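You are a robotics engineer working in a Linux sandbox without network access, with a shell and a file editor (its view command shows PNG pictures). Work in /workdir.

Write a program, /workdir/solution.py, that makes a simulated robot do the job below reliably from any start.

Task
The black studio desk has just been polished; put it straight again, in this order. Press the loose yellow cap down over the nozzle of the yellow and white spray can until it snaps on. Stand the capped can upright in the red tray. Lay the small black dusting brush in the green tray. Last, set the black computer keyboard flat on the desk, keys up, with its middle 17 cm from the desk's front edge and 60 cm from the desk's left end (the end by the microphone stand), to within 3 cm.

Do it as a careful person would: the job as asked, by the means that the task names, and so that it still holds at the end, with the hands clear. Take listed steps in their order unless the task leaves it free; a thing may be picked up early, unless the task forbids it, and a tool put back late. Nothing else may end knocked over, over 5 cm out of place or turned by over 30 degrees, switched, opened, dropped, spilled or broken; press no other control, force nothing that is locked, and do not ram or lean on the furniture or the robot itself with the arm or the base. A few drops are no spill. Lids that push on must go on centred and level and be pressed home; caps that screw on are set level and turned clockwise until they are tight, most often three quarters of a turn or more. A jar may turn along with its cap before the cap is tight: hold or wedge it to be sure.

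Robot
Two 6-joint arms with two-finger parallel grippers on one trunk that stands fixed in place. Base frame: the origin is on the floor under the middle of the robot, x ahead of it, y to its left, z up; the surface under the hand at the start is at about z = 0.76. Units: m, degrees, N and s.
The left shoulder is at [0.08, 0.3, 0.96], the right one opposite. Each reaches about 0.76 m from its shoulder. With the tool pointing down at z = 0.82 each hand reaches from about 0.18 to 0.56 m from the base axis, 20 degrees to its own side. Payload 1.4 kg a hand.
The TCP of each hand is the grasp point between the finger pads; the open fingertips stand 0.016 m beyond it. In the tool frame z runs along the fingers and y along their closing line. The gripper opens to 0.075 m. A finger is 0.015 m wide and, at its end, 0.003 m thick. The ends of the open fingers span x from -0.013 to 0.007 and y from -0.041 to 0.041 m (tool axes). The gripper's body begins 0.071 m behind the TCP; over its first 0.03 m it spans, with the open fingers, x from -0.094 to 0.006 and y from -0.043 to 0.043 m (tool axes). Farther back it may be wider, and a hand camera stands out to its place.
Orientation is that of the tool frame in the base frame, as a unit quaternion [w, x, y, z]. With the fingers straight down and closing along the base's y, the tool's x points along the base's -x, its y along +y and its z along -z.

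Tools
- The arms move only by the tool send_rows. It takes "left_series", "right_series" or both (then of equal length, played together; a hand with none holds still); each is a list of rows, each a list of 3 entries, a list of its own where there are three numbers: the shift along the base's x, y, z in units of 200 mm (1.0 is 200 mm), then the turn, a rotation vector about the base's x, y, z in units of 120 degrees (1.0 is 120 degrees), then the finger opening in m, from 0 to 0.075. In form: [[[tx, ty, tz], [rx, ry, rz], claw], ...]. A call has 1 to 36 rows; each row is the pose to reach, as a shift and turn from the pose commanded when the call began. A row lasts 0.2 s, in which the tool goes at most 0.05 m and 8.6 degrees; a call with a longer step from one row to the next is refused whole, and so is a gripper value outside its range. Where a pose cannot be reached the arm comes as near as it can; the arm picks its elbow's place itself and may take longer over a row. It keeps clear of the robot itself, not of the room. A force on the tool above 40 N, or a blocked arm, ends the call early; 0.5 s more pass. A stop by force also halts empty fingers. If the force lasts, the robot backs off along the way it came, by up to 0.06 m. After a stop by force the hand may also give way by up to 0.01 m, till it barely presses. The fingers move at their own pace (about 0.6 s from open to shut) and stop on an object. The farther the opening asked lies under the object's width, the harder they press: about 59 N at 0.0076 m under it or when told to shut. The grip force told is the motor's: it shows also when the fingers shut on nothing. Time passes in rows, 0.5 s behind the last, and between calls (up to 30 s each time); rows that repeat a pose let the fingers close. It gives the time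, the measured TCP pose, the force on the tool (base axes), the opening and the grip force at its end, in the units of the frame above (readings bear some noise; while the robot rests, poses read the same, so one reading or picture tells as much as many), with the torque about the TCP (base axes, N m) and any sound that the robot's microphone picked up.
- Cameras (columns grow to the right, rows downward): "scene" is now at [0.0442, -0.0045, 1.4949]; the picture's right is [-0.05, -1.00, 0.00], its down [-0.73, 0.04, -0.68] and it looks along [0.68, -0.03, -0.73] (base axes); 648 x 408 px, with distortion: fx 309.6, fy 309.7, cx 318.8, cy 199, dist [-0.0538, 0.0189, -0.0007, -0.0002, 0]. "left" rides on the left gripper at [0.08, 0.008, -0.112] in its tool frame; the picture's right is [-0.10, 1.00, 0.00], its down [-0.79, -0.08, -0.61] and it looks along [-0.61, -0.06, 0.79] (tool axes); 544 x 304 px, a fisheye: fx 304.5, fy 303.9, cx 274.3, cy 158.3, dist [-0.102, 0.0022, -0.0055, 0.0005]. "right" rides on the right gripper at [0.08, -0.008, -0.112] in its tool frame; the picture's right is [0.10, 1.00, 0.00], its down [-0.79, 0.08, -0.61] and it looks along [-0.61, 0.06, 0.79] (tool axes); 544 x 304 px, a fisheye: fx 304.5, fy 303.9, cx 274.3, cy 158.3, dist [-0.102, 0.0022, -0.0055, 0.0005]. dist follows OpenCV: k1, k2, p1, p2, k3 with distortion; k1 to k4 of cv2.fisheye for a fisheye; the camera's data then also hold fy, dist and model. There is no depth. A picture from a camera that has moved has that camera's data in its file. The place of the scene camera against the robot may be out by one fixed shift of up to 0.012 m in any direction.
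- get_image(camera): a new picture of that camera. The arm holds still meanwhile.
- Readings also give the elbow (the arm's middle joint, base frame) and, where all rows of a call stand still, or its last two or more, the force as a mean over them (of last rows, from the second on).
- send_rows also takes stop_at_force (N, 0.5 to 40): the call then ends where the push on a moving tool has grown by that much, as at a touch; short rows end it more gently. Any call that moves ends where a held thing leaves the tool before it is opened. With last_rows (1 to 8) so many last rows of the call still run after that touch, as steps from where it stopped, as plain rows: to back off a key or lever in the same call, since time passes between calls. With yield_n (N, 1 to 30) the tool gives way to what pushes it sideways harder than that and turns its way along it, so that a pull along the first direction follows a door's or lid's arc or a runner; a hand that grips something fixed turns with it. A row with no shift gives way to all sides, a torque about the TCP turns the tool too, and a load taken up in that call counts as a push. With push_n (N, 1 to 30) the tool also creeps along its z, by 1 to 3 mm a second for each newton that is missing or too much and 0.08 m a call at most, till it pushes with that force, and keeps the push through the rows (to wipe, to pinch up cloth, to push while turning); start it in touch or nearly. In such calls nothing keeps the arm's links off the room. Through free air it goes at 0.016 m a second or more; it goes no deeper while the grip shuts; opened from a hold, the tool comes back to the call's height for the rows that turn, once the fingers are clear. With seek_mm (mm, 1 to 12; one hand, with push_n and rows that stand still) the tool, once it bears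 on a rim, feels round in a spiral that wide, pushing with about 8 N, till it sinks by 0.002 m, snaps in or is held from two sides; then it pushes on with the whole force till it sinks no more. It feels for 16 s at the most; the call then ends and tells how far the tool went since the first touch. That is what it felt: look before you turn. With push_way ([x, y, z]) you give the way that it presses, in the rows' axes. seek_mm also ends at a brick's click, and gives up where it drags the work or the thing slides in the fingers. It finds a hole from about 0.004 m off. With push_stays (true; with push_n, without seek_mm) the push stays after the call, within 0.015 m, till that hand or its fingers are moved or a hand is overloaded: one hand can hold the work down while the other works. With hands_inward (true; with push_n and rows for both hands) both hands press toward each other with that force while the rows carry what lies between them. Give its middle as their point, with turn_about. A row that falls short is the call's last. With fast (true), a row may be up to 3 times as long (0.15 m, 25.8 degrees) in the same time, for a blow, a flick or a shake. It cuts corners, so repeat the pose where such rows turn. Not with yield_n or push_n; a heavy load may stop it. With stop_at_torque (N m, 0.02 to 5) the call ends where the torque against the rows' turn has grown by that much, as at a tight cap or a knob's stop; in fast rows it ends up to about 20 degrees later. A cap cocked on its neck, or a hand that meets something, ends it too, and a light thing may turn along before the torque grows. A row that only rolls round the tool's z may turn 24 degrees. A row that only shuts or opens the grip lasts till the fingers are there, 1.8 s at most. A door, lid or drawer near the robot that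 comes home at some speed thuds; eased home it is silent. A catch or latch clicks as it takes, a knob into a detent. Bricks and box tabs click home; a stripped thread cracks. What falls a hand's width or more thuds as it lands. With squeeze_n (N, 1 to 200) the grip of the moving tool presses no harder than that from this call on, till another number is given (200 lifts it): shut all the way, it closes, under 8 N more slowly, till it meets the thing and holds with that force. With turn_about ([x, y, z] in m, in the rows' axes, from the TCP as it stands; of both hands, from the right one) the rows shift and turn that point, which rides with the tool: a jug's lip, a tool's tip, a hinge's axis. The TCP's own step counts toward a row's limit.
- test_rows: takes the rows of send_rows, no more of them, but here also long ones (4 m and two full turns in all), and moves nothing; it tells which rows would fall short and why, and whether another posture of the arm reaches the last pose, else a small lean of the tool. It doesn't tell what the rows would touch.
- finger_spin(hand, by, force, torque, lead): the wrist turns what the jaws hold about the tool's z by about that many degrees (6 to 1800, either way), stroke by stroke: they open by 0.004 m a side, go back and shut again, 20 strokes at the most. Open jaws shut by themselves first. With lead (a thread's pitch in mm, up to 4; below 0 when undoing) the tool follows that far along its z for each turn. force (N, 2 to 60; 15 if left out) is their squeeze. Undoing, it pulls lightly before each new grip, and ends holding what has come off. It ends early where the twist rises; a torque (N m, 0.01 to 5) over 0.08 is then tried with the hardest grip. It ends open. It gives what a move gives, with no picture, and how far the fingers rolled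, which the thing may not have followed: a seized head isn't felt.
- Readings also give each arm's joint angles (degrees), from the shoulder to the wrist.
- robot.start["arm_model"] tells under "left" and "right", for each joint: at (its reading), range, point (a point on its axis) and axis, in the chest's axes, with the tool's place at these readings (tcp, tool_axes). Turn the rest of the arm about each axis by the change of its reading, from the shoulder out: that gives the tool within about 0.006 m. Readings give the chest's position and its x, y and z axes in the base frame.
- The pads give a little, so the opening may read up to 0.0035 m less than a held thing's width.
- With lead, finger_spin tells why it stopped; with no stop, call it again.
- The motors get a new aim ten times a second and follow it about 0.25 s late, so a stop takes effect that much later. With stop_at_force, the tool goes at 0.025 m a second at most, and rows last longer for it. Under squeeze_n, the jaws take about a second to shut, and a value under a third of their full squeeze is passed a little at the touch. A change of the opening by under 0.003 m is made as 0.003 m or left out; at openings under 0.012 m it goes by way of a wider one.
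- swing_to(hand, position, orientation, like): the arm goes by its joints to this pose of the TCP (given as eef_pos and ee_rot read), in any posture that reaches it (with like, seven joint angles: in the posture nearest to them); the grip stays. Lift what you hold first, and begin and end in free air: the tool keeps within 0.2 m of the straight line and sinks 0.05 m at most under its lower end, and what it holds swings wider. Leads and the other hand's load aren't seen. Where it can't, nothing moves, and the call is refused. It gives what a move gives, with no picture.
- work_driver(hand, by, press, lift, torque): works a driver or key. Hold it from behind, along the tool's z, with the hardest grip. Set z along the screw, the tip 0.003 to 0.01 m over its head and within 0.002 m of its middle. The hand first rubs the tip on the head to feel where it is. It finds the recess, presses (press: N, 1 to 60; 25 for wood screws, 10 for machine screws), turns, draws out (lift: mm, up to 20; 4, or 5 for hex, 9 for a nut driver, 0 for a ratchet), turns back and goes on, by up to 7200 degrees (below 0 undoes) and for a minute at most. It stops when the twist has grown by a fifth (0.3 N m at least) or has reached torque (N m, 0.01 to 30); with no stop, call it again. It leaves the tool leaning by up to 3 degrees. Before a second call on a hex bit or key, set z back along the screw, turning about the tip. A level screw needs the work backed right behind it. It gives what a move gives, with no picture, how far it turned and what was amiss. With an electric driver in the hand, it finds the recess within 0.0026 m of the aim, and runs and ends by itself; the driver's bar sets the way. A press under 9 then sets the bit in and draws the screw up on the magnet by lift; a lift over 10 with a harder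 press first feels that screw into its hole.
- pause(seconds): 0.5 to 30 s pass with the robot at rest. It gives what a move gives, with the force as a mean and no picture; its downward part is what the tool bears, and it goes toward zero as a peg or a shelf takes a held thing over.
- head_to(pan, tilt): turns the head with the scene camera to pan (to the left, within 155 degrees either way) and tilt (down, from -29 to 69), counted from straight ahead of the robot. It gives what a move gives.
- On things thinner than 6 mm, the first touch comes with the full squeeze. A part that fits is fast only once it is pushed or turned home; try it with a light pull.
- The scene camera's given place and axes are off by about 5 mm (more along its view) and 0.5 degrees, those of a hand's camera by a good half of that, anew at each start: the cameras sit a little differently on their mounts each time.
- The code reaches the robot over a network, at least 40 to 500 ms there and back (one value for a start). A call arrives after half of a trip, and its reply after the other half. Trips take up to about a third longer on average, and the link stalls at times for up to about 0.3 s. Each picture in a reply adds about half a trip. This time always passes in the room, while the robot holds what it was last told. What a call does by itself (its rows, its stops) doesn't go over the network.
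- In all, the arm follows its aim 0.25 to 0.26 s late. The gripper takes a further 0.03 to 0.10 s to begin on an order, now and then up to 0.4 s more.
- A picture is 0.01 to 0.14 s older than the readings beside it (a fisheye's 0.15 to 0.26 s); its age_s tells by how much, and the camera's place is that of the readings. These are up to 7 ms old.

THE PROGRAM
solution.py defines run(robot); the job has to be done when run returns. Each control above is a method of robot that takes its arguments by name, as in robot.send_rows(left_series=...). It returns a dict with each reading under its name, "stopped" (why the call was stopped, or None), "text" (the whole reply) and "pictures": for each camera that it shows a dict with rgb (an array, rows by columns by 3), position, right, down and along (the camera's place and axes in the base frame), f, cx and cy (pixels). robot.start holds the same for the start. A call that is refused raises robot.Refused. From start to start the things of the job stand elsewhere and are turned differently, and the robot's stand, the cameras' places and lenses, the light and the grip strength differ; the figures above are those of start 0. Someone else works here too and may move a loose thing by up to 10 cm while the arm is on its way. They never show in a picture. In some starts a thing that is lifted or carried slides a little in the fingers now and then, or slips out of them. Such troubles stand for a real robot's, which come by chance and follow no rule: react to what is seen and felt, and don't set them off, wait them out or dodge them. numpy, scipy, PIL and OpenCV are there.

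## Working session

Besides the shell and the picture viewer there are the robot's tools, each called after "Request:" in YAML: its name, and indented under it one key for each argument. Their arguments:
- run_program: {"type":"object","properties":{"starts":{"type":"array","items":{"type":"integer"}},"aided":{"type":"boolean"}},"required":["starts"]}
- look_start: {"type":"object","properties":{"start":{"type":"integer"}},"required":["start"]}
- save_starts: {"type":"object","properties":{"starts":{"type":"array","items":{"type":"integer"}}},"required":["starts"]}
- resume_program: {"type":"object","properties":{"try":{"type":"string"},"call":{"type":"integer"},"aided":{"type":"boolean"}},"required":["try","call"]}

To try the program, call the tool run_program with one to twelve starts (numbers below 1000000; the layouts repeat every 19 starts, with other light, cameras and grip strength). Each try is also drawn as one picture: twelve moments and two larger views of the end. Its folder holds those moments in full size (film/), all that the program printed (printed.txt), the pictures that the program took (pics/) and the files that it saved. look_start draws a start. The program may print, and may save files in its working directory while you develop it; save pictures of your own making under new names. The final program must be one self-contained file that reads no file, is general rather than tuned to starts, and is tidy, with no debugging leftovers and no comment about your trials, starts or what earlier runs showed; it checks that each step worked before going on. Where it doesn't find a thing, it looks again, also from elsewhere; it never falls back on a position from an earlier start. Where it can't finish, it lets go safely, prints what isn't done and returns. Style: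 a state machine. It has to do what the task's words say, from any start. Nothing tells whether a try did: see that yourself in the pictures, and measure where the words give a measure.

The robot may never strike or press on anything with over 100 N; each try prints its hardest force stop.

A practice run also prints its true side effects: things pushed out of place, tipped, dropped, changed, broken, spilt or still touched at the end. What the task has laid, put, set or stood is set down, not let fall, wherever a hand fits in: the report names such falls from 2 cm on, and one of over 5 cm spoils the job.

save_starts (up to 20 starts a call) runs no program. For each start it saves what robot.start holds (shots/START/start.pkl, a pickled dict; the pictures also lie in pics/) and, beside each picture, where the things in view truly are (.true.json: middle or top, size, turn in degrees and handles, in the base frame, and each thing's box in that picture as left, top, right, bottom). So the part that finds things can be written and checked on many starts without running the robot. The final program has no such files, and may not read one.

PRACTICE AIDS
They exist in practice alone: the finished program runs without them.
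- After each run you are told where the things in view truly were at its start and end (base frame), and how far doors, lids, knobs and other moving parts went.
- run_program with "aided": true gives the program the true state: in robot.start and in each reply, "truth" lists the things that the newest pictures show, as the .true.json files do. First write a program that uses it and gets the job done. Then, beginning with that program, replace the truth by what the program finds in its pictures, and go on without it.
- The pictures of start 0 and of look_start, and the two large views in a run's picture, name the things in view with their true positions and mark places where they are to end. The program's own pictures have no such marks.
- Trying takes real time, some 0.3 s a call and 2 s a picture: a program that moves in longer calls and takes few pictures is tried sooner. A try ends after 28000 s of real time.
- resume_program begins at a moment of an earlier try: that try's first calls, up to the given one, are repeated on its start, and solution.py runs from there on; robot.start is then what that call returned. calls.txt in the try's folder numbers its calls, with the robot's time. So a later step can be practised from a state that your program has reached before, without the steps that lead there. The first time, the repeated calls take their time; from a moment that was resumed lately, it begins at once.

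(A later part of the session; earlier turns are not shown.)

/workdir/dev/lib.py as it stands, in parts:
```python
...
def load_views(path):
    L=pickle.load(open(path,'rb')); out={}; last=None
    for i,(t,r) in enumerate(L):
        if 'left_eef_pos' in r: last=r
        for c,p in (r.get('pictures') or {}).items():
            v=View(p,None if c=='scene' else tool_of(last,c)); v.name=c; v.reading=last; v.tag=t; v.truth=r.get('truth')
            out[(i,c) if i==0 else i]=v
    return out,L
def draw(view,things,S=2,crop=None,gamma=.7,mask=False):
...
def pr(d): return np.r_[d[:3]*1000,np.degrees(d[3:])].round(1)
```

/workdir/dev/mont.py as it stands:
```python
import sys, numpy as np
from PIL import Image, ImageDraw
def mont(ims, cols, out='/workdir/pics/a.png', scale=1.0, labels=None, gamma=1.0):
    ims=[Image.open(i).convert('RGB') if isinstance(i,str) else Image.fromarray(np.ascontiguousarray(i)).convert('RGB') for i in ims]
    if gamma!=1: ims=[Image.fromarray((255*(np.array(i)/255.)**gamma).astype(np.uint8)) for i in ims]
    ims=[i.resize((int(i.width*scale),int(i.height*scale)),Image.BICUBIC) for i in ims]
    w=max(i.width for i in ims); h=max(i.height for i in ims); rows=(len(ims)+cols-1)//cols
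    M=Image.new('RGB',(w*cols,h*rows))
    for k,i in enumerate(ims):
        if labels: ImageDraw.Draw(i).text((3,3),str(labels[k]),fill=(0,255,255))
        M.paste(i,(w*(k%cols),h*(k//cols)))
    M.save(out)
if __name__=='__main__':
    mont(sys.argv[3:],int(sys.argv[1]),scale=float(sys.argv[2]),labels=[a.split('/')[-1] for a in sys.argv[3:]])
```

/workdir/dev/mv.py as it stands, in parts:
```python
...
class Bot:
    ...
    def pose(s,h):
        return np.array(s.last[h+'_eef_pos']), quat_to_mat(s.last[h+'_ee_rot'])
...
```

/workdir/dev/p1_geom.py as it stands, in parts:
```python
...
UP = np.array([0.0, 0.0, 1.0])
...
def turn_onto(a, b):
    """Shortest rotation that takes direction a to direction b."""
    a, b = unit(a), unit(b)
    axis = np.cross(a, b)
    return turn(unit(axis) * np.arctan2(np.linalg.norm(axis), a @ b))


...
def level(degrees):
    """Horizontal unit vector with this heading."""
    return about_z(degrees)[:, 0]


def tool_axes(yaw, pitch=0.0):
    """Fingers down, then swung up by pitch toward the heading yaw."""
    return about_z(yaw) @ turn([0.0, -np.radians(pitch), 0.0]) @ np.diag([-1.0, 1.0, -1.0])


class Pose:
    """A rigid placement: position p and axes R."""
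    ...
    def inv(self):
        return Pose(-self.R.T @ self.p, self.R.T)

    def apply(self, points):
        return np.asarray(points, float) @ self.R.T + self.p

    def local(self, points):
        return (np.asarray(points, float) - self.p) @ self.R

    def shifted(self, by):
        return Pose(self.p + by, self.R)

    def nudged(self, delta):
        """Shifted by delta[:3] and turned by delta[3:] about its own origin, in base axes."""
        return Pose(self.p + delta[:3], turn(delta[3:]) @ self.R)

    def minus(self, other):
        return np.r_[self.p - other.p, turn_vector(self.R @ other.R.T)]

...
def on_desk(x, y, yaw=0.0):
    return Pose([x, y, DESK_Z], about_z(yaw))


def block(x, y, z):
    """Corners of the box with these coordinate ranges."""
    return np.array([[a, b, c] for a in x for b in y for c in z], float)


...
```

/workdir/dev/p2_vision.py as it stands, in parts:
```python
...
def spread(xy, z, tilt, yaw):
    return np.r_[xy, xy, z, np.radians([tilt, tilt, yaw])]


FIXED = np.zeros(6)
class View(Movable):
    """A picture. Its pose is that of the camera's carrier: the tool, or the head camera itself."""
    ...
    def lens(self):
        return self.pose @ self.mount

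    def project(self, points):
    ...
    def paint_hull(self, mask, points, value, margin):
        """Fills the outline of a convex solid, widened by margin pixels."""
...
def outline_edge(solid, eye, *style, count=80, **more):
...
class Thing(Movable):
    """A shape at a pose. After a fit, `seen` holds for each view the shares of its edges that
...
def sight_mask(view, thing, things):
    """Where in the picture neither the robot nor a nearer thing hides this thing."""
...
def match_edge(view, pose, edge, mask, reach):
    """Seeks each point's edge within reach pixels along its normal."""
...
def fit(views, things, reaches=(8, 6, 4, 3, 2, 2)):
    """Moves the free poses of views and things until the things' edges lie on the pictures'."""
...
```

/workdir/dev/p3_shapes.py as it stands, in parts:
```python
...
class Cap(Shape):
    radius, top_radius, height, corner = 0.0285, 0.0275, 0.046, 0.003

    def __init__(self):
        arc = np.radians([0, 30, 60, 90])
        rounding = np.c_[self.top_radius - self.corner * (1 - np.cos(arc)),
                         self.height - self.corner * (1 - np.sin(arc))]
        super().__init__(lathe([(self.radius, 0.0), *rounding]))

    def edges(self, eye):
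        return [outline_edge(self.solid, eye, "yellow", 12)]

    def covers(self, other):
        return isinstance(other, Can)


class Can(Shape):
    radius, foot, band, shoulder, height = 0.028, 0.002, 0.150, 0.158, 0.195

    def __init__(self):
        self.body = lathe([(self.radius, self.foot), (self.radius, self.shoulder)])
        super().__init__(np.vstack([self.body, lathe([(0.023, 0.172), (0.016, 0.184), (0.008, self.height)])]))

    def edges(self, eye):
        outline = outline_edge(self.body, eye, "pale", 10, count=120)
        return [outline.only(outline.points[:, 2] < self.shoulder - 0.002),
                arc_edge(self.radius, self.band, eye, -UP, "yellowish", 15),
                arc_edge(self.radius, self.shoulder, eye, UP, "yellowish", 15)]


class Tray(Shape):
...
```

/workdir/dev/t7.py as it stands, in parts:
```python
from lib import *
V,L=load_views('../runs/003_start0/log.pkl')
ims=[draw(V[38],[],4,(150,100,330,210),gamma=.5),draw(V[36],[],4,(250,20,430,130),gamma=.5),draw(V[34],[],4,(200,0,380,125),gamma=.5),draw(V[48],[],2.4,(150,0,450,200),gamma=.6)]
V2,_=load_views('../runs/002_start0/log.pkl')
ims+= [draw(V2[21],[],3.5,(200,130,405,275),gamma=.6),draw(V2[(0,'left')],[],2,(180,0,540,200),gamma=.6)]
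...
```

View /workdir/pics/a.png

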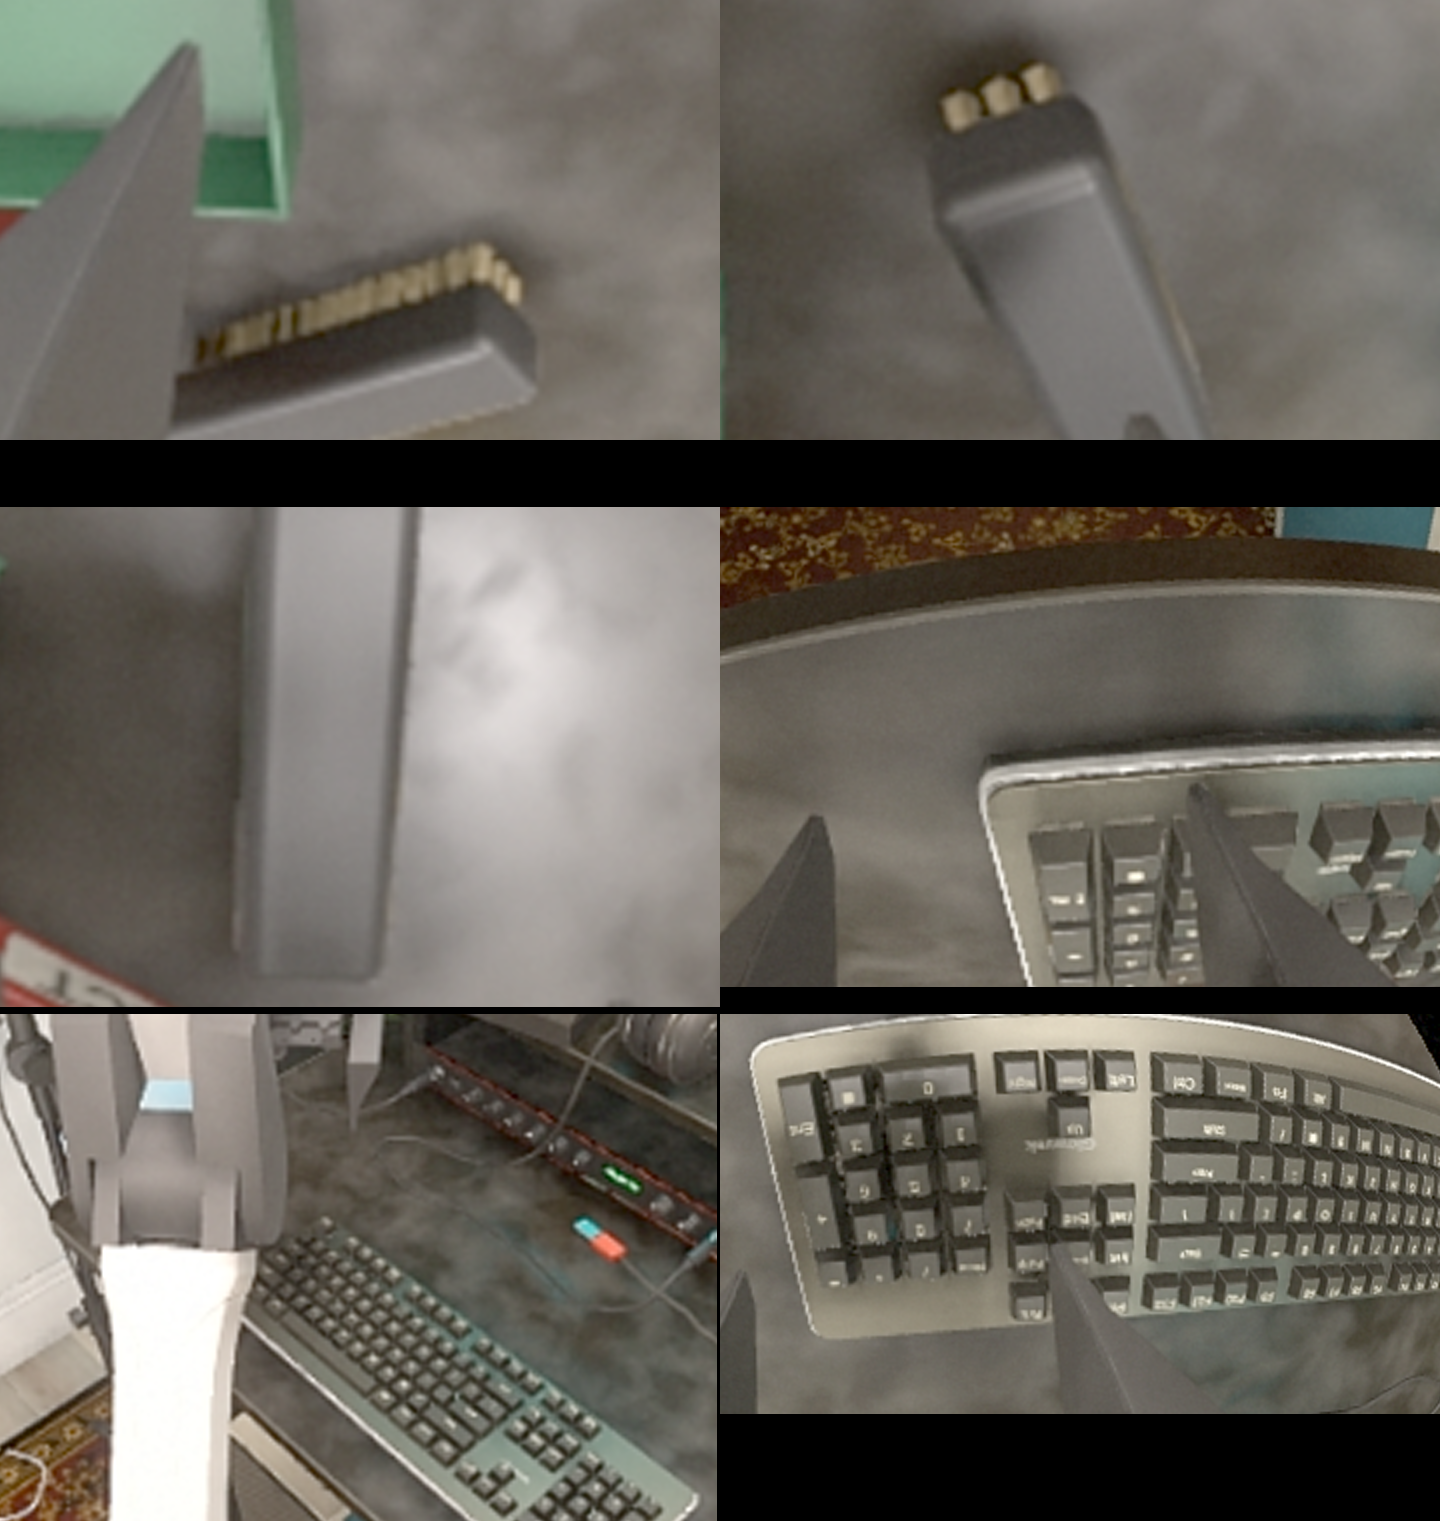

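```bash
cd /workdir/dev; cat >> p2_vision.py <<'EOF'


# ---------------------------------------------------------------- the robot in its own pictures

def finger_solids(opening):
    solids = []
    for side in (-1, 1):
        inner = opening / 2
        solids.append(np.vstack([block((-0.013, 0.007), (inner, inner + 0.004), (0.016,)),
                                 block((0.019,), (inner, inner + 0.017), (-0.055,)),
                                 block((-0.035, 0.022), (inner, inner + 0.017), (-0.069,))]) * [1, side, 1])
    return solids


PALM = block((-0.06, 0.023), (-0.055, 0.055), (-0.098, -0.068))
WRIST = block((-0.035, 0.035), (-0.035, 0.035), (-0.19, -0.098))
CAMERA_ARM = np.vstack([block((0.066, 0.104), (-0.024, 0.024), (-0.138, -0.100)),
                        block((0.03,), (-0.012, 0.012), (-0.16, -0.13))])
EOF
cat >> lib.py <<'EOF'
def mask_hand(v):
    for s in finger_solids(v.reading[v.name+'_grip_width'])+[PALM]:
        v.paint_hull(v.free,v.pose.apply(s),0,5)
EOF
cat > t8.py <<'EOF'
from lib import *
V,L=load_views('../runs/003_start0/log.pkl'); V2,_=load_views('../runs/002_start0/log.pkl')
views=[V[i] for i in (4,6,8,13,15,17,19,21,23,30,32,34,36,38,42,44)]+[V2[i] for i in (4,7,9,13,21)]
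names=[(Cap,'radius'),(Cap,'top_radius'),(Cap,'height'),(Cap,'corner'),(Can,'radius'),(Can,'foot'),(Can,'band'),(Can,'shoulder'),(Tray,'wall'),(Tray,'height')]
Cap.height=.05; Can.band=.153; Can.shoulder=.160
T=[Thing(Cap(),on_desk(.402,.001),spread(.005,0,0,0)),Thing(Can(),on_desk(.547,-.022),spread(.0003,0,0,0)),Thing(Tray(.092,.072,'red'),on_desk(.53,-.13,90)),Thing(Tray(.112,.072,'green'),on_desk(.48,-.25,0))]
def reshape():
    for t,s in zip(T,[Cap(),Can(),Tray(.092,.072,'red'),Tray(.112,.072,'green')]): t.shape=s
for v in views:
    v.spread=spread(.01,.01,.7,.7) if v.name=='scene' else spread(.008,.008,3,3)
    if v.name!='scene': mask_hand(v)
    T[0].spread=FIXED; fit([v],T,(20,16,14,10,8,6,4,3))
T[0].spread=spread(.005,0,0,0)
def resid(reach=3):
    o=[];w=[];J=[]
    for k,v in enumerate(views):
        for j,t in enumerate(T):
            m=sight_mask(v,t,T)
            es=t.shape.edges(t.pose.local(v.lens.p))
            if j==1:
                e=outline_edge(t.shape.body,t.pose.local(v.lens.p),'pale',10,count=120); es[0]=e
            for ei,e in enumerate(es):
                world,px,n,off,st,vis=match_edge(v,t.pose,e,m,reach)
                if j==1 and ei==0: st=st*(e.points[:,2]<Can.shoulder-.004)
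                sl=((v.project(world[:,None]+1e-4*np.eye(3))-px[:,None])*n[:,None]).sum(2)/1e-4
                row=np.zeros((len(off),6*len(views)+2)); row[:,6*k:6*k+6]=-np.c_[sl,np.cross(world-v.pose.p,sl)]
                if j==0: row[:,-2:]=sl[:,:2]
                o.append(np.c_[off,px,n]);w.append(st);J.append(row)
    return np.concatenate(o),np.concatenate(w),np.concatenate(J)
for it in range(7):
    o,w,J=resid(4 if it<3 else 2); cols=[]
    for c,n in names:
        setattr(c,n,getattr(c,n)+1e-4); reshape(); o2,_,_=resid(1); setattr(c,n,getattr(c,n)-1e-4); reshape()
        d=((o2[:,1:3]-o[:,1:3])*o[:,3:5]).sum(1)/1e-4; d[np.linalg.norm(o2[:,1:3]-o[:,1:3],axis=1)>1.5]=0; cols.append(d)
    J=np.c_[J,np.array(cols).T]; r=o[:,0]; w=w/(1+(r/.7)**2)
    st=np.r_[np.concatenate([1/v.spread**2 for v in views]),np.full(2+len(names),1e4)]
    away=np.r_[np.concatenate([v.pose.minus(v.prior) for v in views]),np.zeros(2+len(names))]
    d=np.linalg.solve(J.T@(J*w[:,None])+np.diag(st),J.T@(w*r)-st*away)
    for k,v in enumerate(views): v.pose=v.pose.nudged(d[6*k:6*k+6])
    T[0].pose=T[0].pose.shifted(np.r_[d[6*len(views):][:2],0])
    for (c,n),x in zip(names,d[-len(names):]): setattr(c,n,getattr(c,n)+x)
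    reshape(); print(it,np.sqrt((w*r*r).sum()/w.sum()).round(3),[round(getattr(c,n)*1000,2) for c,n in names],T[0].pose.p)
for v in views: print(v.name,v.told.p,pr(v.pose.minus(v.told)),'tool axes',np.degrees(v.told.R.T@v.pose.minus(v.told)[3:]).round(1),v.reading.get(v.name+'_joint angles'))
mont([draw(v,T,1.3,mask=True) for v in (V[15],V[19],V[23],V[32],V[36],V[44])],2)
EOF
time python3 t8.py
```

```text
0 0.476 [np.float64(27.94), np.float64(27.53), np.float64(51.57), np.float64(3.75), np.float64(27.87), np.float64(2.52), np.float64(154.03), np.float64(160.76), np.float64(3.95), np.float64(27.16)] [0.4004 0.     0.76  ]
1 0.372 [np.float64(27.89), np.float64(27.53), np.float64(51.66), np.float64(3.62), np.float64(27.85), np.float64(2.4), np.float64(154.16), np.float64(160.83), np.float64(4.3), np.float64(26.14)] [ 0.4  -0.    0.76]
2 0.356 [np.float64(27.89), np.float64(27.52), np.float64(51.69), np.float64(3.63), np.float64(27.85), np.float64(2.33), np.float64(154.18), np.float64(160.83), np.float64(4.42), np.float64(25.8)] [ 0.3999 -0.      0.76  ]
3 0.343 [np.float64(27.88), np.float64(27.53), np.float64(51.68), np.float64(3.57), np.float64(27.84), np.float64(2.38), np.float64(154.23), np.float64(160.88), np.float64(4.49), np.float64(25.7)] [0.3999 0.     0.76  ]
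4 0.341 [np.float64(27.88), np.float64(27.53), np.float64(51.69), np.float64(3.56), np.float64(27.85), np.float64(2.4), np.float64(154.25), np.float64(160.91), np.float64(4.52), np.float64(25.66)] [0.3999 0.     0.76  ]
5 0.34 [np.float64(27.88), np.float64(27.53), np.float64(51.68), np.float64(3.55), np.float64(27.84), np.float64(2.41), np.float64(154.26), np.float64(160.92), np.float64(4.53), np.float64(25.64)] [0.3999 0.     0.76  ]
6 0.34 [np.float64(27.88), np.float64(27.53), np.float64(51.7), np.float64(3.59), np.float64(27.84), np.float64(2.41), np.float64(154.27), np.float64(160.92), np.float64(4.54), np.float64(25.63)] [0.3999 0.     0.76  ]
scene [0.0351 0.0001 1.483 ] [-10.3   5.9  -3.5   0.3  -0.1   0.2] tool axes [ 0.1 -0.4  0. ] None
scene [ 0.0324 -0.0209  1.483 ] [-7.5  6.4 -2.4  0.4  0.   0.2] tool axes [-0.1 -0.4  0.1] None
scene [0.0253 0.0498 1.4901] [-3.4  3.8 -3.8  0.1  0.5  0.4] tool axes [-0.3 -0.5 -0. ] None
right [ 0.3197 -0.2487  0.9512] [-1.5 -0.8 -1.2  3.  -0.4 -2.1] tool axes [-2.5 -0.9  2.5] [11.1, -0.8, 0.0, 111.1, 59.9, 90.2, 1.0]
right [ 0.3799 -0.1498  0.9515] [-1.4 -1.   0.7  2.4  1.2 -1.7] tool axes [-2.1  0.1  2.3] [25.2, 13.6, 0.0, 95.1, 56.3, 90.1, 0.4]
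right [ 0.3832 -0.0594  0.8889] [-0.4 -1.6  0.8  2.   1.9 -1.4] tool axes [-2.1  0.4  2.2] [36.7, 22.2, 0.0, 98.8, 38.6, 90.5, 1.3]
right [ 0.3858 -0.0413  0.8229] [ 0.7 -1.6  2.5  2.1  1.7 -0.8] tool axes [-1.7 -0.   2.2] [38.4, 22.0, 0.0, 121.1, 1.8, 89.5, -1.1]
right [ 0.4409 -0.0901  0.9168] [-1.7 -2.   1.6  2.5  1.8  0.1] tool axes [-2.4  0.3  1.8] [28.7, 13.2, 0.0, 110.5, 17.1, 89.3, -1.3]
right [ 0.5012 -0.0594  0.9451] [-1.3 -1.   2.   1.7  2.6  0.3] tool axes [-2.1  1.4  1.7] [28.4, 21.8, 0.0, 95.5, 17.5, 88.9, -1.3]
right [ 0.4989 -0.1984  0.9027] [ 1.2  0.   0.8  2.4  0.8 -1.8] tool axes [-2.2  0.2  2.2] [13.1, 43.6, 0.0, 61.1, 65.7, 89.7, -1.8]
right [ 0.5041 -0.247   0.855 ] [ 2.  -0.6  1.6  2.   0.3 -2.4] tool axes [-1.9  0.3  2.5] [6.2, 55.2, 0.0, 52.0, 72.2, 89.8, 5.7]
right [ 0.4289 -0.1432  0.8771] [ 1.   0.8 -0.2  1.6  0.9 -2.8] tool axes [-1.9 -0.1  2.8] [23.8, 42.4, 0.0, 70.1, 68.2, 89.9, -7.0]
right [ 0.3812 -0.1977  0.8402] [-0.6  0.5  1.8  2.6  0.5 -1.5] tool axes [-2.   0.5  2.3] [18.5, 14.7, 0.0, 121.1, 25.7, 96.1, 17.0]
right [ 0.3818 -0.2983  0.8513] [ -0.3 -19.5  -2.7   4.6  -0.4   1.1] tool axes [ 0.2 -4.6 -1.1] [2.8, 16.8, 0.0, 114.3, 48.0, 79.9, -87.1]
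left [0.3674 0.1206 0.8993] [ 2.5  7.4 -5.6  0.9  1.8 -1.5] tool axes [0.9 1.9 1.2] [29.9, 12.5, 0.0, 109.1, 39.0, 86.9, -9.1]
left [0.4408 0.1004 0.9158] [ 2.9  6.9 -8.8  1.1  1.6 -2.2] tool axes [1.7 2.  1.5] [24.8, 9.9, 0.0, 117.3, 9.4, 79.7, -11.1]
scene [0.0349 0.0001 1.4827] [-6.1  5.1 -3.5  0.3  0.2  0.3] tool axes [-0.2 -0.5 -0.1] None
right [ 0.3584 -0.1207  0.9499] [-1.9 -0.9  1.7  2.3  1.7 -0.7] tool axes [-2.   0.1  2.2] [30.1, -4.0, 0.0, 119.3, 30.3, 87.1, -3.7]
right [ 0.3611 -0.0591  0.8649] [-1.1 -2.4  1.1  2.2  1.9 -0.6] tool axes [-2.   0.3  2.1] [39.2, 10.5, 0.0, 125.1, 9.0, 92.3, 3.4]
right [ 0.4806 -0.0623  1.0033] [-1.1  0.5  0.8  1.8  2.   0.2] tool axes [-2.2  0.9  1.3] [29.4, 24.4, 0.0, 73.9, 46.4, 89.7, -0.5]
scene [0.0192 0.0652 1.4979] [-1.   0.8 -5.6  0.2  0.5  0.5] tool axes [-0.2 -0.7 -0.1] None
real	0m15.716s
user	0m16.203s
sys	0m0.424s
```

View /workdir/pics/a.png

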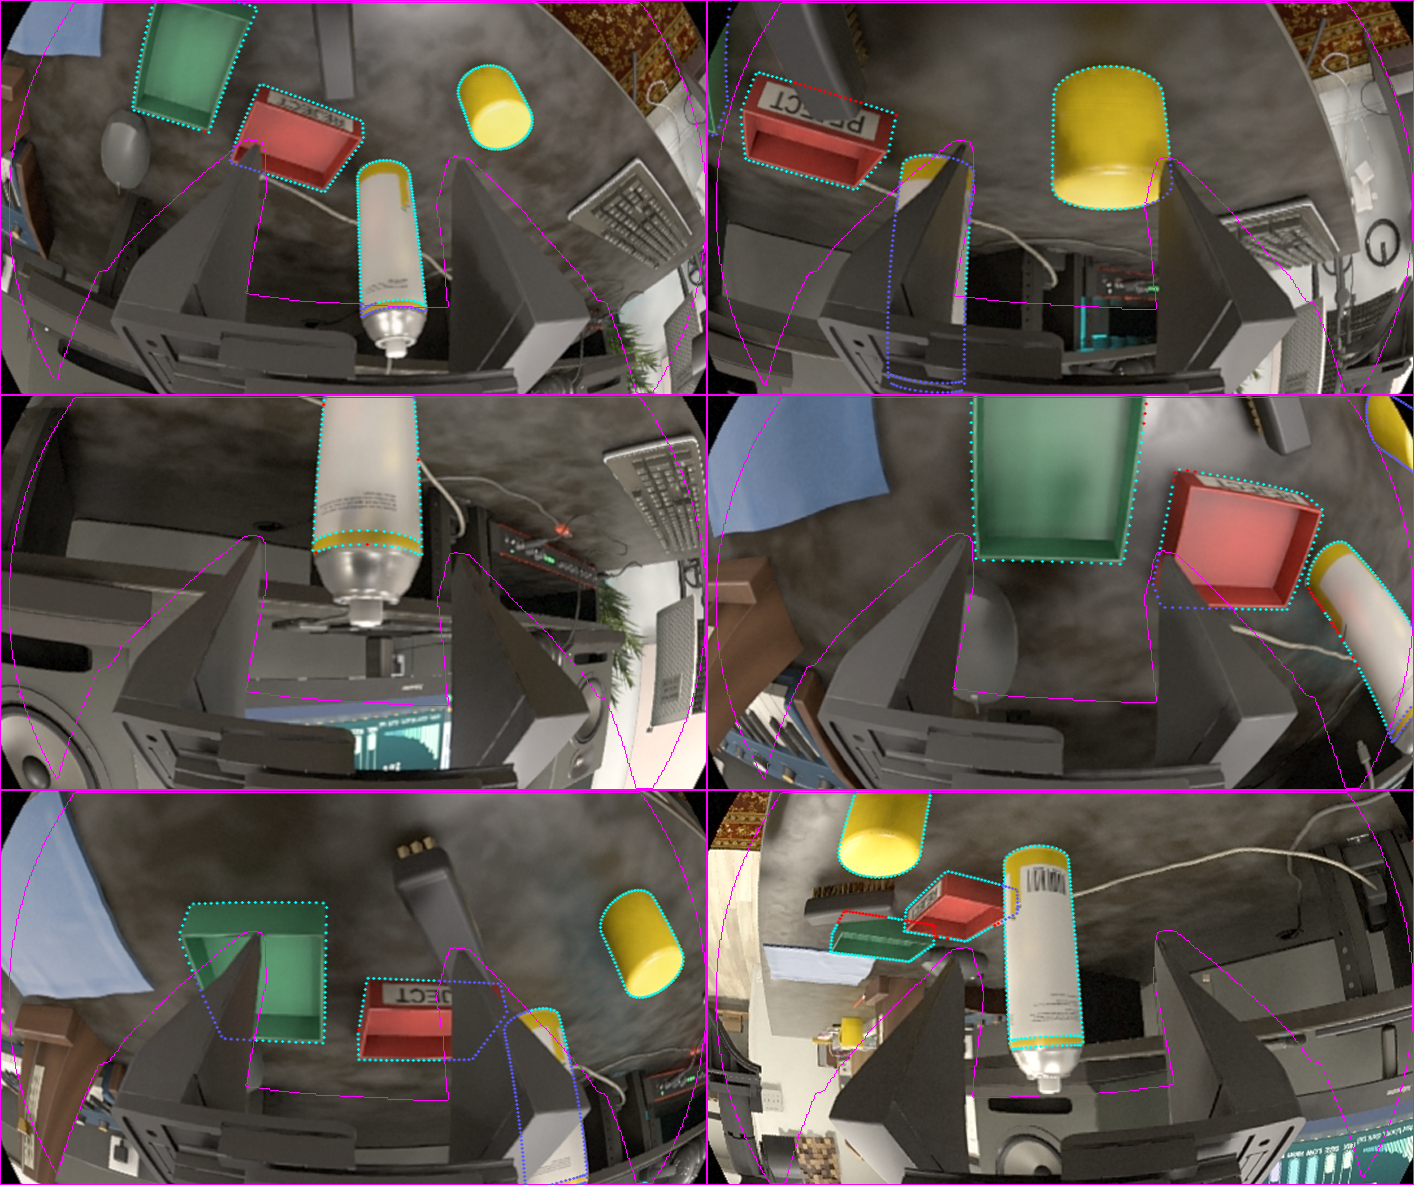

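```bash
cd /workdir/dev; sed -i 's/radius, top_radius, height, corner = .*/radius, top_radius, height, corner = 0.0279, 0.0275, 0.0517, 0.0036/; s/radius, foot, band, shoulder, height = .*/radius, foot, band, shoulder, height = 0.0278, 0.0024, 0.1543, 0.1609, 0.195/; s/wall, height, floor = .*/wall, height, floor = 0.0045, 0.0256, 0.003/' p3_shapes.py
sed -i 's/^PALM = .*/PALM = block((-0.06, 0.021), (-0.045, 0.045), (-0.098, -0.071))/' p2_vision.py
cat > x_arm.py <<'EOF'

import pickle
np.set_printoptions(precision=4, suppress=True, linewidth=200)
LOG=[]
def pr(d): return np.r_[d[:3]*1000,np.degrees(d[3:])].round(1)
class Link:
    def __init__(s,robot): s.r=robot; s.last=robot.start; LOG.append(('start',robot.start))
    def call(s,name,**kw):
        r=getattr(s.r,name)(**kw); LOG.append((name,r))
        if 'left_eef_pos' in r: s.last=r
        return r
    def save(s): pickle.dump(LOG,open('log.pkl','wb'))
class Arm:
    def __init__(s,link,side):
        s.l=link; s.side=side; s.cmd=s.read; s.claw=min(.075,s.get('grip_width')); s.error=Pose()
    def get(s,k): return s.l.last[s.side+'_'+k]
    @property
    def read(s):
        w,x,y,z=s.get('ee_rot'); return Pose(s.get('eef_pos'),Rotation.from_quat([x,y,z,w]).as_matrix())
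    @property
    def pose(s): return s.read@s.error
    def play(s,poses,tag='',**kw):
        rows=[]
        for p in poses:
            d=p.minus(s.cmd); rows.append([list(d[:3]/.2),list(np.degrees(d[3:])/120),s.claw])
        r=s.l.call('send_rows',**{s.side+'_series':rows},**kw); s.cmd=poses[-1]
        extra=[l for l in r['text'].split('\n') if not l.startswith(('left_','right_','chest','head','time_s')) and 'joints allow' not in l]
        print(len(LOG)-1,tag,'t',r['time_s'],s.pose.p,'off',pr(s.read.minus(s.cmd)),'F',s.get('ft_force'),'w',s.get('grip_width'),s.get('grasp_force'),*extra)
        if r['stopped'] or 'out of reach' in r['text']: s.cmd=s.read
        return r
    def path(s,a,b,step):
        d=b.minus(a); n=max(1,int(np.ceil(max(np.linalg.norm(d[:3])/step,np.degrees(np.linalg.norm(d[3:]))/7))))
        return [a.nudged(d*(i+1)/n) for i in range(n)]
    def go(s,goal,step=.035,tag='go',dither=0,**kw):
        g=goal@s.error.inv(); P=s.path(s.cmd,g,step)
        if dither: P+=s.dith(g,dither)
        return s.play(P+[g],tag,**kw)
    def dith(s,g,a):
        return [g.nudged(np.r_[np.array([.7,.7,1])*a*k,0,0,0]) for k in (1,-.8,.6,-.45,.3,-.15)]
    def trim(s,goal,gain=1.,n=1,tag='trim'):
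        for i in range(n):
            d=goal.minus(s.pose); g=s.cmd.nudged(d*gain); s.play(s.path(s.cmd,g,.02)+[g],tag); print('    left',pr(goal.minus(s.pose)))
    def grip(s,w,n=4,**kw):
        s.claw=w; return s.play([s.cmd]*n,'grip',**kw)
    def look(s):
        r=s.l.call('get_image',camera=s.side); v=View(r['pictures'][s.side],s.read)
        v.pose=v.prior=s.pose; v.spread=spread(.004,.004,1.5,1.5)
        for f in finger_solids(s.get('grip_width'))+[PALM]: v.paint_hull(v.free,v.pose.apply(f),0,4)
        return v
    def learn(s,v): s.error=v.told.inv()@v.pose; print(len(LOG)-1,'  error',pr(s.error.minus(Pose())))
def truth(r,name):
    for th in r['truth']:
        if th['name']==name: return th
EOF
cat > e2.py <<'EOF'
def run(robot):
    l=Link(robot)
    try: body(l)
    finally: l.save()
def body(l):
    a=Arm(l,'right')
    cap=Thing(Cap(),on_desk(.400,0)); can=Thing(Can(),on_desk(.547,-.022)); red=Thing(Tray(.092,.072,'red'),on_desk(.53,-.13,90)); green=Thing(Tray(.112,.072,'green'),on_desk(.48,-.25,0))
    T=[cap,can,red,green]
    l.call('head_to',pan=0,tilt=52)
    a.go(Pose([.36,-.15,.95],tool_axes(25,15)))
    v=a.look(); v.spread=spread(.005,.005,3,3); fit([v],T,(20,16,12,8,6,4,3,2)); a.learn(v)
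    G=Pose([.4,0,.79],tool_axes(40,36))
    a.go(G.shifted([-.02,-.017,.06])); v=a.look(); fit([v],T); a.learn(v)
    a.go(G,step=.02); a.trim(G,n=3)
    v=a.look(); fit([v],T); a.learn(v); a.trim(G)
    a.grip(0,6,squeeze_n=15)
    v=a.look(); cap.spread=spread(.003,.003,3,0); fit([v],T); print('cap',cap.pose.p,cap.pose.R[:,2],cap.seen[v])
    held=v.pose.inv()@cap.pose
    a.go(G.shifted([0,0,.12]))
    def measure():
        v=a.look(); cap.pose=cap.prior=v.pose@held; cap.spread=spread(.004,.004,4,0)
        fit([v],T); a.learn(v); h=v.pose.inv()@cap.pose
        t=truth(LOG[-1][1],'furniture polish can') or {}
        print('   cap',cap.pose.p,np.degrees(cap.pose.R[:2,2]).round(1),'in hand',h.p*1000,np.round(cap.seen[v],2),np.round(can.seen[v],2),'sd',pr(np.sqrt(np.diag(v.cov))),pr(np.sqrt(np.diag(cap.cov))),t.get('centre'),t.get('tilt'))
        return h
    held=measure()
    def over(z,back=0):
        R=tool_axes(30,36); R=turn_onto(R@held.R[:,2],UP)@R
        return Pose(np.array([.547,-.022,z])-back*level(30)-R@held.p,R)
    a.go(over(.91,.1)); held=measure()
    a.go(over(.975,.1)); a.go(over(.975)); a.trim(over(.965)); held=measure()
    a.trim(over(.945),n=2); held=measure(); l.call('get_image',camera='scene')
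    a.trim(over(.935),n=2); held=measure()
    for k in range(9):
        g=a.cmd.shifted([0,0,-.005]); r=a.play([g,g,g],'down'); held=measure()
        if r['stopped']: break
    l.call('get_image',camera='scene')
    a.trim(a.pose.shifted([0,0,-.0])); 
    g=a.cmd.shifted([0,0,.04]); a.play(a.path(a.cmd,g,.01),'up'); held=measure()
EOF
cat p1_geom.py p2_vision.py p3_shapes.py x_arm.py e2.py > ../solution.py
```

```text
(no output)
```

Request:
run_program:
  starts: [0]
  aided: true

```text
start 0: the program ran to its end; ended at 39 s after 50 calls; force stops 0; side effects: polish aerosol/cap is still touched; picture: runs/004_start0/film.png
truly, at the start (base frame, m): furniture polish can middle [0.547, -0.022, 0.857], turned 81.0 degrees; reject tray top [0.53, -0.13, 0.763], turned -90.0 degrees; dusting brush middle [0.413, -0.145, 0.777], turned -149.0 degrees; tested tray top [0.48, -0.25, 0.763], turned 0.0 degrees; computer keyboard middle [0.418, 0.46, 0.768], turned -91.0 degrees; studio desk middle [0.71, -0.522, 0.384], turned -90.0 degrees; keypad five key middle [0.406, 0.297, 0.784], slid to -0.0 (shut 0.0, open 0.004); keypad two key middle [0.387, 0.297, 0.784], slid to -0.0 (shut 0.0, open 0.004); keypad six key middle [0.405, 0.278, 0.784], slid to -0.0 (shut 0.0, open 0.004); keypad four key middle [0.406, 0.315, 0.784], slid to -0.0 (shut 0.0, open 0.004); keypad three key middle [0.387, 0.278, 0.784], slid to -0.0 (shut 0.0, open 0.004); keypad one key middle [0.387, 0.315, 0.784], slid to -0.0 (shut 0.0, open 0.004); keypad eight key middle [0.424, 0.296, 0.784], slid to -0.0 (shut 0.0, open 0.004); keypad zero key middle [0.368, 0.306, 0.784], slid to -0.0 (shut 0.0, open 0.004); keypad nine key middle [0.424, 0.278, 0.784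], slid to -0.0 (shut 0.0, open 0.004); keypad seven key middle [0.425, 0.315, 0.784], slid to -0.0 (shut 0.0, open 0.004)
truly, at the end (base frame, m): furniture polish can middle [0.552, -0.023, 0.857], turned 81.0 degrees; reject tray top [0.53, -0.13, 0.763], turned -90.0 degrees; dusting brush middle [0.413, -0.145, 0.777], turned -149.0 degrees; tested tray top [0.48, -0.25, 0.763], turned 0.0 degrees; computer keyboard middle [0.418, 0.46, 0.768], turned -91.0 degrees; studio desk middle [0.71, -0.522, 0.384], turned -90.0 degrees; lid middle [0.551, -0.022, 0.967], turned -100.0 degrees; keypad five key middle [0.406, 0.297, 0.784], slid to -0.0 (shut 0.0, open 0.004); keypad two key middle [0.387, 0.297, 0.784], slid to -0.0 (shut 0.0, open 0.004); keypad four key middle [0.406, 0.315, 0.784], slid to -0.0 (shut 0.0, open 0.004); keypad six key middle [0.405, 0.278, 0.784], slid to -0.0 (shut 0.0, open 0.004); keypad one key middle [0.387, 0.315, 0.784], slid to -0.0 (shut 0.0, open 0.004); keypad three key middle [0.387, 0.278, 0.784], slid to -0.0 (shut 0.0, open 0.004); keypad eight key middle [0.424, 0.296, 0.784], slid to -0.0 (shut 0.0, open 0.004); keypad zero key middle [0.368, 0.306, 0.784], slid to -0.0 (shut 0.0, open 0.004); keypad seven key middle [0.425, 0.315, 0.784], slid to -0.0 (shut 0.0, open 0.004)
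truly, parts that move: keypad five key slides from 0 (shut) to 4 (open) mm: -0 at the start, -0 to -0 on the way, -0 at the end; keypad two key slides from 0 (shut) to 4 (open) mm: -0 at the start, -0 to -0 on the way, -0 at the end; keypad six key slides from 0 (shut) to 4 (open) mm: -0 at the start, -0 to -0 on the way, -0 at the end; keypad four key slides from 0 (shut) to 4 (open) mm: -0 at the start, -0 to -0 on the way, -0 at the end; keypad three key slides from 0 (shut) to 4 (open) mm: -0 at the start, -0 to -0 on the way, -0 at the end; keypad one key slides from 0 (shut) to 4 (open) mm: -0 at the start, -0 to -0 on the way, -0 at the end; keypad eight key slides from 0 (shut) to 4 (open) mm: -0 at the start, -0 to -0 on the way, -0 at the end; keypad zero key slides from 0 (shut) to 4 (open) mm: -0 at the start, -0 to -0 on the way, -0 at the end
023, 0.857] 0
35 down t 30.0 [ 0.549  -0.0214  0.9544] off [ 0.2  0.2 -3.9 -0.4  0.7  0.3] F [6.0, 3.9, 4.8] w 0.0562 18.4
36   error [ 7.5  0.3 -3.3 -2.1  0.7  2.1]
   cap [ 0.5464 -0.0222  0.9258] [-2.  -0.4] in hand [17.0731  1.5063 21.7737] [0.62 0.64] [0.47 0.93] sd [1.1 0.8 0.9 0.7 0.9 1.5] [1.  0.7 1.3 1.5 1.9 0. ] [0.553, -0.022, 0.858] 1
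37 down t 31.3 [ 0.5467 -0.0233  0.9531] off [-0.3 -0.2  0.8 -0.2  0.1  0.2] F [2.7, 2.1, 2.8] w 0.0562 18.1
38   error [ 7.   0.4 -3.5 -2.1  0.6  2.1]
   cap [ 0.5461 -0.0224  0.9262] [-2.5 -0.7] in hand [17.2638  1.5001 21.4147] [0.62 0.64] [0.48 0.93] sd [1.1 0.8 0.9 0.6 0.9 1.5] [1.  0.7 1.3 1.5 1.8 0. ] [0.553, -0.022, 0.858] 1
39 down t 32.6 [ 0.5499 -0.0213  0.9541] off [ 2.7  1.5  6.4  0.5 -0.8  0.2] F [4.3, 3.0, 5.5] w 0.0562 18.2
40   error [10.1  0.4 -4.7 -2.1  0.5  2.1]
   cap [ 0.5471 -0.0219  0.9256] [-3.6 -1.5] in hand [17.0801  1.3419 21.4212] [0.62 0.64] [0.47 0.97] sd [1.1 0.8 0.9 0.7 0.9 1.5] [1.  0.7 1.3 1.5 1.9 0. ] [0.555, -0.02, 0.859] 2
41 down t 34.0 [ 0.5484 -0.0232  0.9526] off [ 3.9  1.2 11.1  0.8 -1.3  0.3] F [1.4, 2.2, 5.4] w 0.0559 17.9
42   error [10.7  1.  -5.7 -2.2  0.2  2.2]
   cap [ 0.547  -0.022   0.9254] [-3.8 -1.6] in hand [17.4254  1.5612 21.3071] [0.62 0.64] [0.46 0.95] sd [1.1 0.8 0.9 0.7 0.9 1.5] [1.  0.7 1.2 1.5 1.8 0. ] [0.556, -0.02, 0.859] 3
43 down t 35.3 [ 0.5504 -0.0211  0.9523] off [ 7.1  3.2 15.7  1.3 -2.3  0.2] F [3.9, 3.0, 6.1] w 0.0559 18.6
44   error [12.8  1.2 -7.1 -2.  -0.1  2.2]
   cap [ 0.5475 -0.0218  0.9248] [-3.1 -0.7] in hand [18.2639  1.1689 20.095 ] [0.61 0.63] [0.46 0.98] sd [1.1 0.8 0.9 0.6 0.9 1.5] [1.1 0.7 1.3 1.4 1.9 0. ] [0.557, -0.019, 0.859] 4
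45 down t 36.6 [ 0.551  -0.0201  0.9506] off [10.   5.3 19.6  1.9 -3.1  0.3] F [4.9, 3.5, 7.0] w 0.0559 17.7
46   error [14.5  1.1 -8.6 -2.  -0.6  2.3]
   cap [ 0.5478 -0.0215  0.9238] [-0.8  0.9] in hand [19.2445  0.9048 18.7283] [0.64 0.63] [0.44 0.91] sd [1.1 0.7 0.9 0.6 0.9 1.5] [1.1 0.7 1.2 1.3 1.8 0. ] [0.558, -0.019, 0.859] 4
48 trim t 37.8 [ 0.549  -0.0213  0.9506] off [ 9.9  5.3 19.6  1.9 -3.1  0.3] F [4.7, 2.9, 6.8] w 0.0559 17.7
    left [0.1 0.  0.  0.  0.  0. ]
49 up t 39.4 [ 0.5362 -0.029   0.9682] off [-2.7 -2.3 -4.1 -0.4  0.6  0.2] F [-7.3, -4.2, -2.9] w 0.0559 17.3
50   error [ 7.4  1.8 -8.4 -2.  -2.2  2.4]
   cap [ 0.5389 -0.0257  0.9431] [4.2 4.6] in hand [20.2815  1.0644 21.0045] [0.62 0.84] [0.41 0.94] sd [1.5 1.1 1.  0.7 1.  1.5] [1.2 0.9 1.1 1.2 1.6 0. ] [0.552, -0.023, 0.857] 0
```

```bash
cd /workdir; head -42 runs/004_start0/printed.txt | cut -c1-210 | sed 's/ sd .*\] \[0\.5/ [0.5/'; cd dev; cat > t9.py <<'EOF'
from lib import *
V,L=load_views('../runs/004_start0/log.pkl')
ks=[k for k in V if not isinstance(k,tuple)]; print(ks)
sel=[ks[i] for i in (2,3,4,5,6,7,9,10,13)]+ks[-4:-3]+ks[-2:]
mont([draw(V[k],[],1 if V[k].name!='scene' else 2.5,None if V[k].name!='scene' else (230,90,447,212)) for k in sel],3,labels=sel,scale=.9)
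EOF
python3 t9.py
```

```text
2 go t 2.9 [ 0.3602 -0.1506  0.9474] off [ 0.2 -0.6 -2.6 -0.   0.4  0.2] F [1.9, 0.5, 0.8] w 0.0751 0.1
3   error [ 0.2  0.7 -1.  -2.   0.1  2.5]
4 go t 4.8 [ 0.3813 -0.0165  0.8553] off [ 1.3  0.5  5.3  0.6 -0.3 -0.1] F [-0.6, -0.3, 2.4] w 0.0751 0.1
5   error [ 1.7 -1.5 -2.  -2.   0.3  2.2]
6 go t 6.5 [ 0.398  -0.0024  0.7924] off [-2.  -2.4  2.4 -0.2  0.2  0.2] F [-1.3, -1.4, 0.7] w 0.0751 0.1
7 trim t 7.5 [ 0.3998 -0.0009  0.7893] off [-2.1 -3.3  1.7 -0.1  0.2  0.2] F [-1.7, -1.8, 2.0] w 0.0751 0.0
    left [ 0.2  0.9  0.7 -0.1  0.   0.1]
8 trim t 8.4 [0.402  0.0019 0.7912] off [-0.1 -1.4  2.9  0.1 -0.   0.1] F [-2.7, -2.3, 0.8] w 0.0751 0.0
    left [-2.  -1.9 -1.2 -0.3  0.2  0. ]
9 trim t 9.4 [0.4015 0.0013 0.7907] off [ 1.4 -0.1  3.6  0.4 -0.2  0.1] F [-2.0, -1.2, 1.5] w 0.0751 0.0
    left [-1.5 -1.3 -0.7 -0.2  0.1  0. ]
10   error [ 1.7 -2.2 -1.6 -2.  -0.1  2.2]
11 trim t 10.5 [0.4007 0.0005 0.7895] off [ 2.1  0.4  3.1  0.3 -0.4 -0. ] F [-1.4, -2.0, 1.0] w 0.0751 0.1
    left [-0.7 -0.5  0.5  0.1  0.2  0.1]
12 grip t 13.5 [0.3995 0.0005 0.7894] off [ 0.9  0.4  3.  -0.  -0.3  0.1] F [-1.0, -2.0, 1.0] w 0.0543 11.2
cap [0.4001 0.0033 0.7596] [-0.0355 -0.0302  0.9989] (np.float64(0.6249999999921875), np.float64(0.94))
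14 go t 15.2 [ 0.3975 -0.002   0.9023] off [-2.5 -2.  -7.8 -0.8  0.6  0. ] F [0.3, -0.7, -1.6] w 0.054 11.1
15   error [ 2.4 -2.2 -2.  -2.3  0.8  1.8]
   cap [0.3985 0.0012 0.8718] [-1.4 -1.7] in hand [13.9647  1.7624 27.216 ] [0.62 0.9 ] [0.77 1.  ] [0.547, -0.022, 0.857] 0
16 go t 16.7 [ 0.4549 -0.0744  0.9406] off [-4.1  0.1  0.1  0.  -0.3 -0.1] F [-4.5, -2.1, -1.5] w 0.054 10.8
17   error [ 2.1 -1.9 -2.5 -2.5  0.2  2. ]
   cap [ 0.4566 -0.0715  0.91  ] [0.7 1. ] in hand [14.4517  1.6425 27.7358] [0.62 0.64] [0.33 1.  ] [0.547, -0.022, 0.857] 0
18 go t 18.0 [ 0.4571 -0.0733  0.9979] off [-1.2  2.  -8.2 -0.6  0.7 -0. ] F [-0.1, -0.1, -2.8] w 0.054 11.0
19 go t 19.5 [ 0.5438 -0.0249  1.0126] off [-1.   0.4  6.6  0.5 -0.9 -0.3] F [-3.3, -2.2, -0.5] w 0.054 11.0 right hand out of reach, approached as far as the arm can: row 3 (row 3: the arm can't take that pose
20 trim t 20.5 [ 0.5434 -0.0266  0.9854] off [ -1.5  -1.3 -10.8  -0.9   1.5   0.2] F [-4.3, -2.0, -2.8] w 0.0554 18.2
    left [ 1.4  1.3 10.7  0.9 -1.5 -0.2]
21   error [ 2.9  0.1 -0.2 -2.5 -0.1  2. ]
   cap [ 0.5409 -0.0242  0.9542] [3.  1.3] in hand [16.6039  1.4193 23.4502] [0.62 0.76] [0.43 0.88] [0.547, -0.022, 0.857] 0
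22 trim t 21.6 [ 0.5474 -0.0228  0.9655] off [ -1.6  -1.  -19.   -1.3   2.6   0.1] F [4.8, 1.9, -0.2] w 0.0562 18.0
    left [ 0.1 -0.4  8.2  0.4 -1.1  0. ]
23 trim t 22.5 [ 0.5474 -0.0235  0.9774] off [ -1.8  -1.3 -15.3  -0.8   1.9   0. ] F [11.0, 7.7, 3.6] w 0.0562 18.0
    left [ 0.1  0.3 -3.6 -0.5  0.7  0.1]
24   error [ 4.5  0.  -0.2 -2.4  0.3  2. ]
   cap [ 0.5446 -0.0234  0.9483] [ 0.6 -0. ] in hand [17.4178  1.6661 22.0409] [0.62 0.64] [0.41 0.9 ] [0.547, -0.022, 0.857] 0
26 trim t 23.7 [ 0.5479 -0.023   0.9645] off [ -2.3  -1.5 -13.8  -0.7   1.9   0.4] F [10.3, 5.8, 3.3] w 0.0562 18.2
    left [ 0.5  0.2 -1.4 -0.1  0.  -0.3]
27 trim t 24.7 [ 0.5482 -0.0235  0.9641] off [ -2.6  -2.3 -12.8  -1.1   1.8   0.2] F [-1.9, -1.7, -1.9] w 0.0562 18.4
    left [ 0.2  0.7 -1.   0.4  0.1  0.2]
28   error [ 2.2 -1.4 -0.4 -2.2  0.3  1.9]
   cap [ 0.549  -0.0235  0.9378] [0.2 0.5] in hand [17.4695  1.5509 21.9542] [0.64 0.63] [0.43 0.88] [0.547, -0.022, 0.857] 0
29 down t 26.0 [ 0.5509 -0.0233  0.9624] off [ -2.   -1.8 -11.2  -1.    1.6   0.2] F [4.2, 3.7, 1.9] w 0.0562 18.3
30   error [ 2.1 -1.6 -0.3 -2.2  0.4  1.9]
[3, 5, 10, 13, 15, 17, 21, 24, 25, 28, 30, 32, 34, 36, 38, 40, 42, 44, 46, 47, 50]
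```

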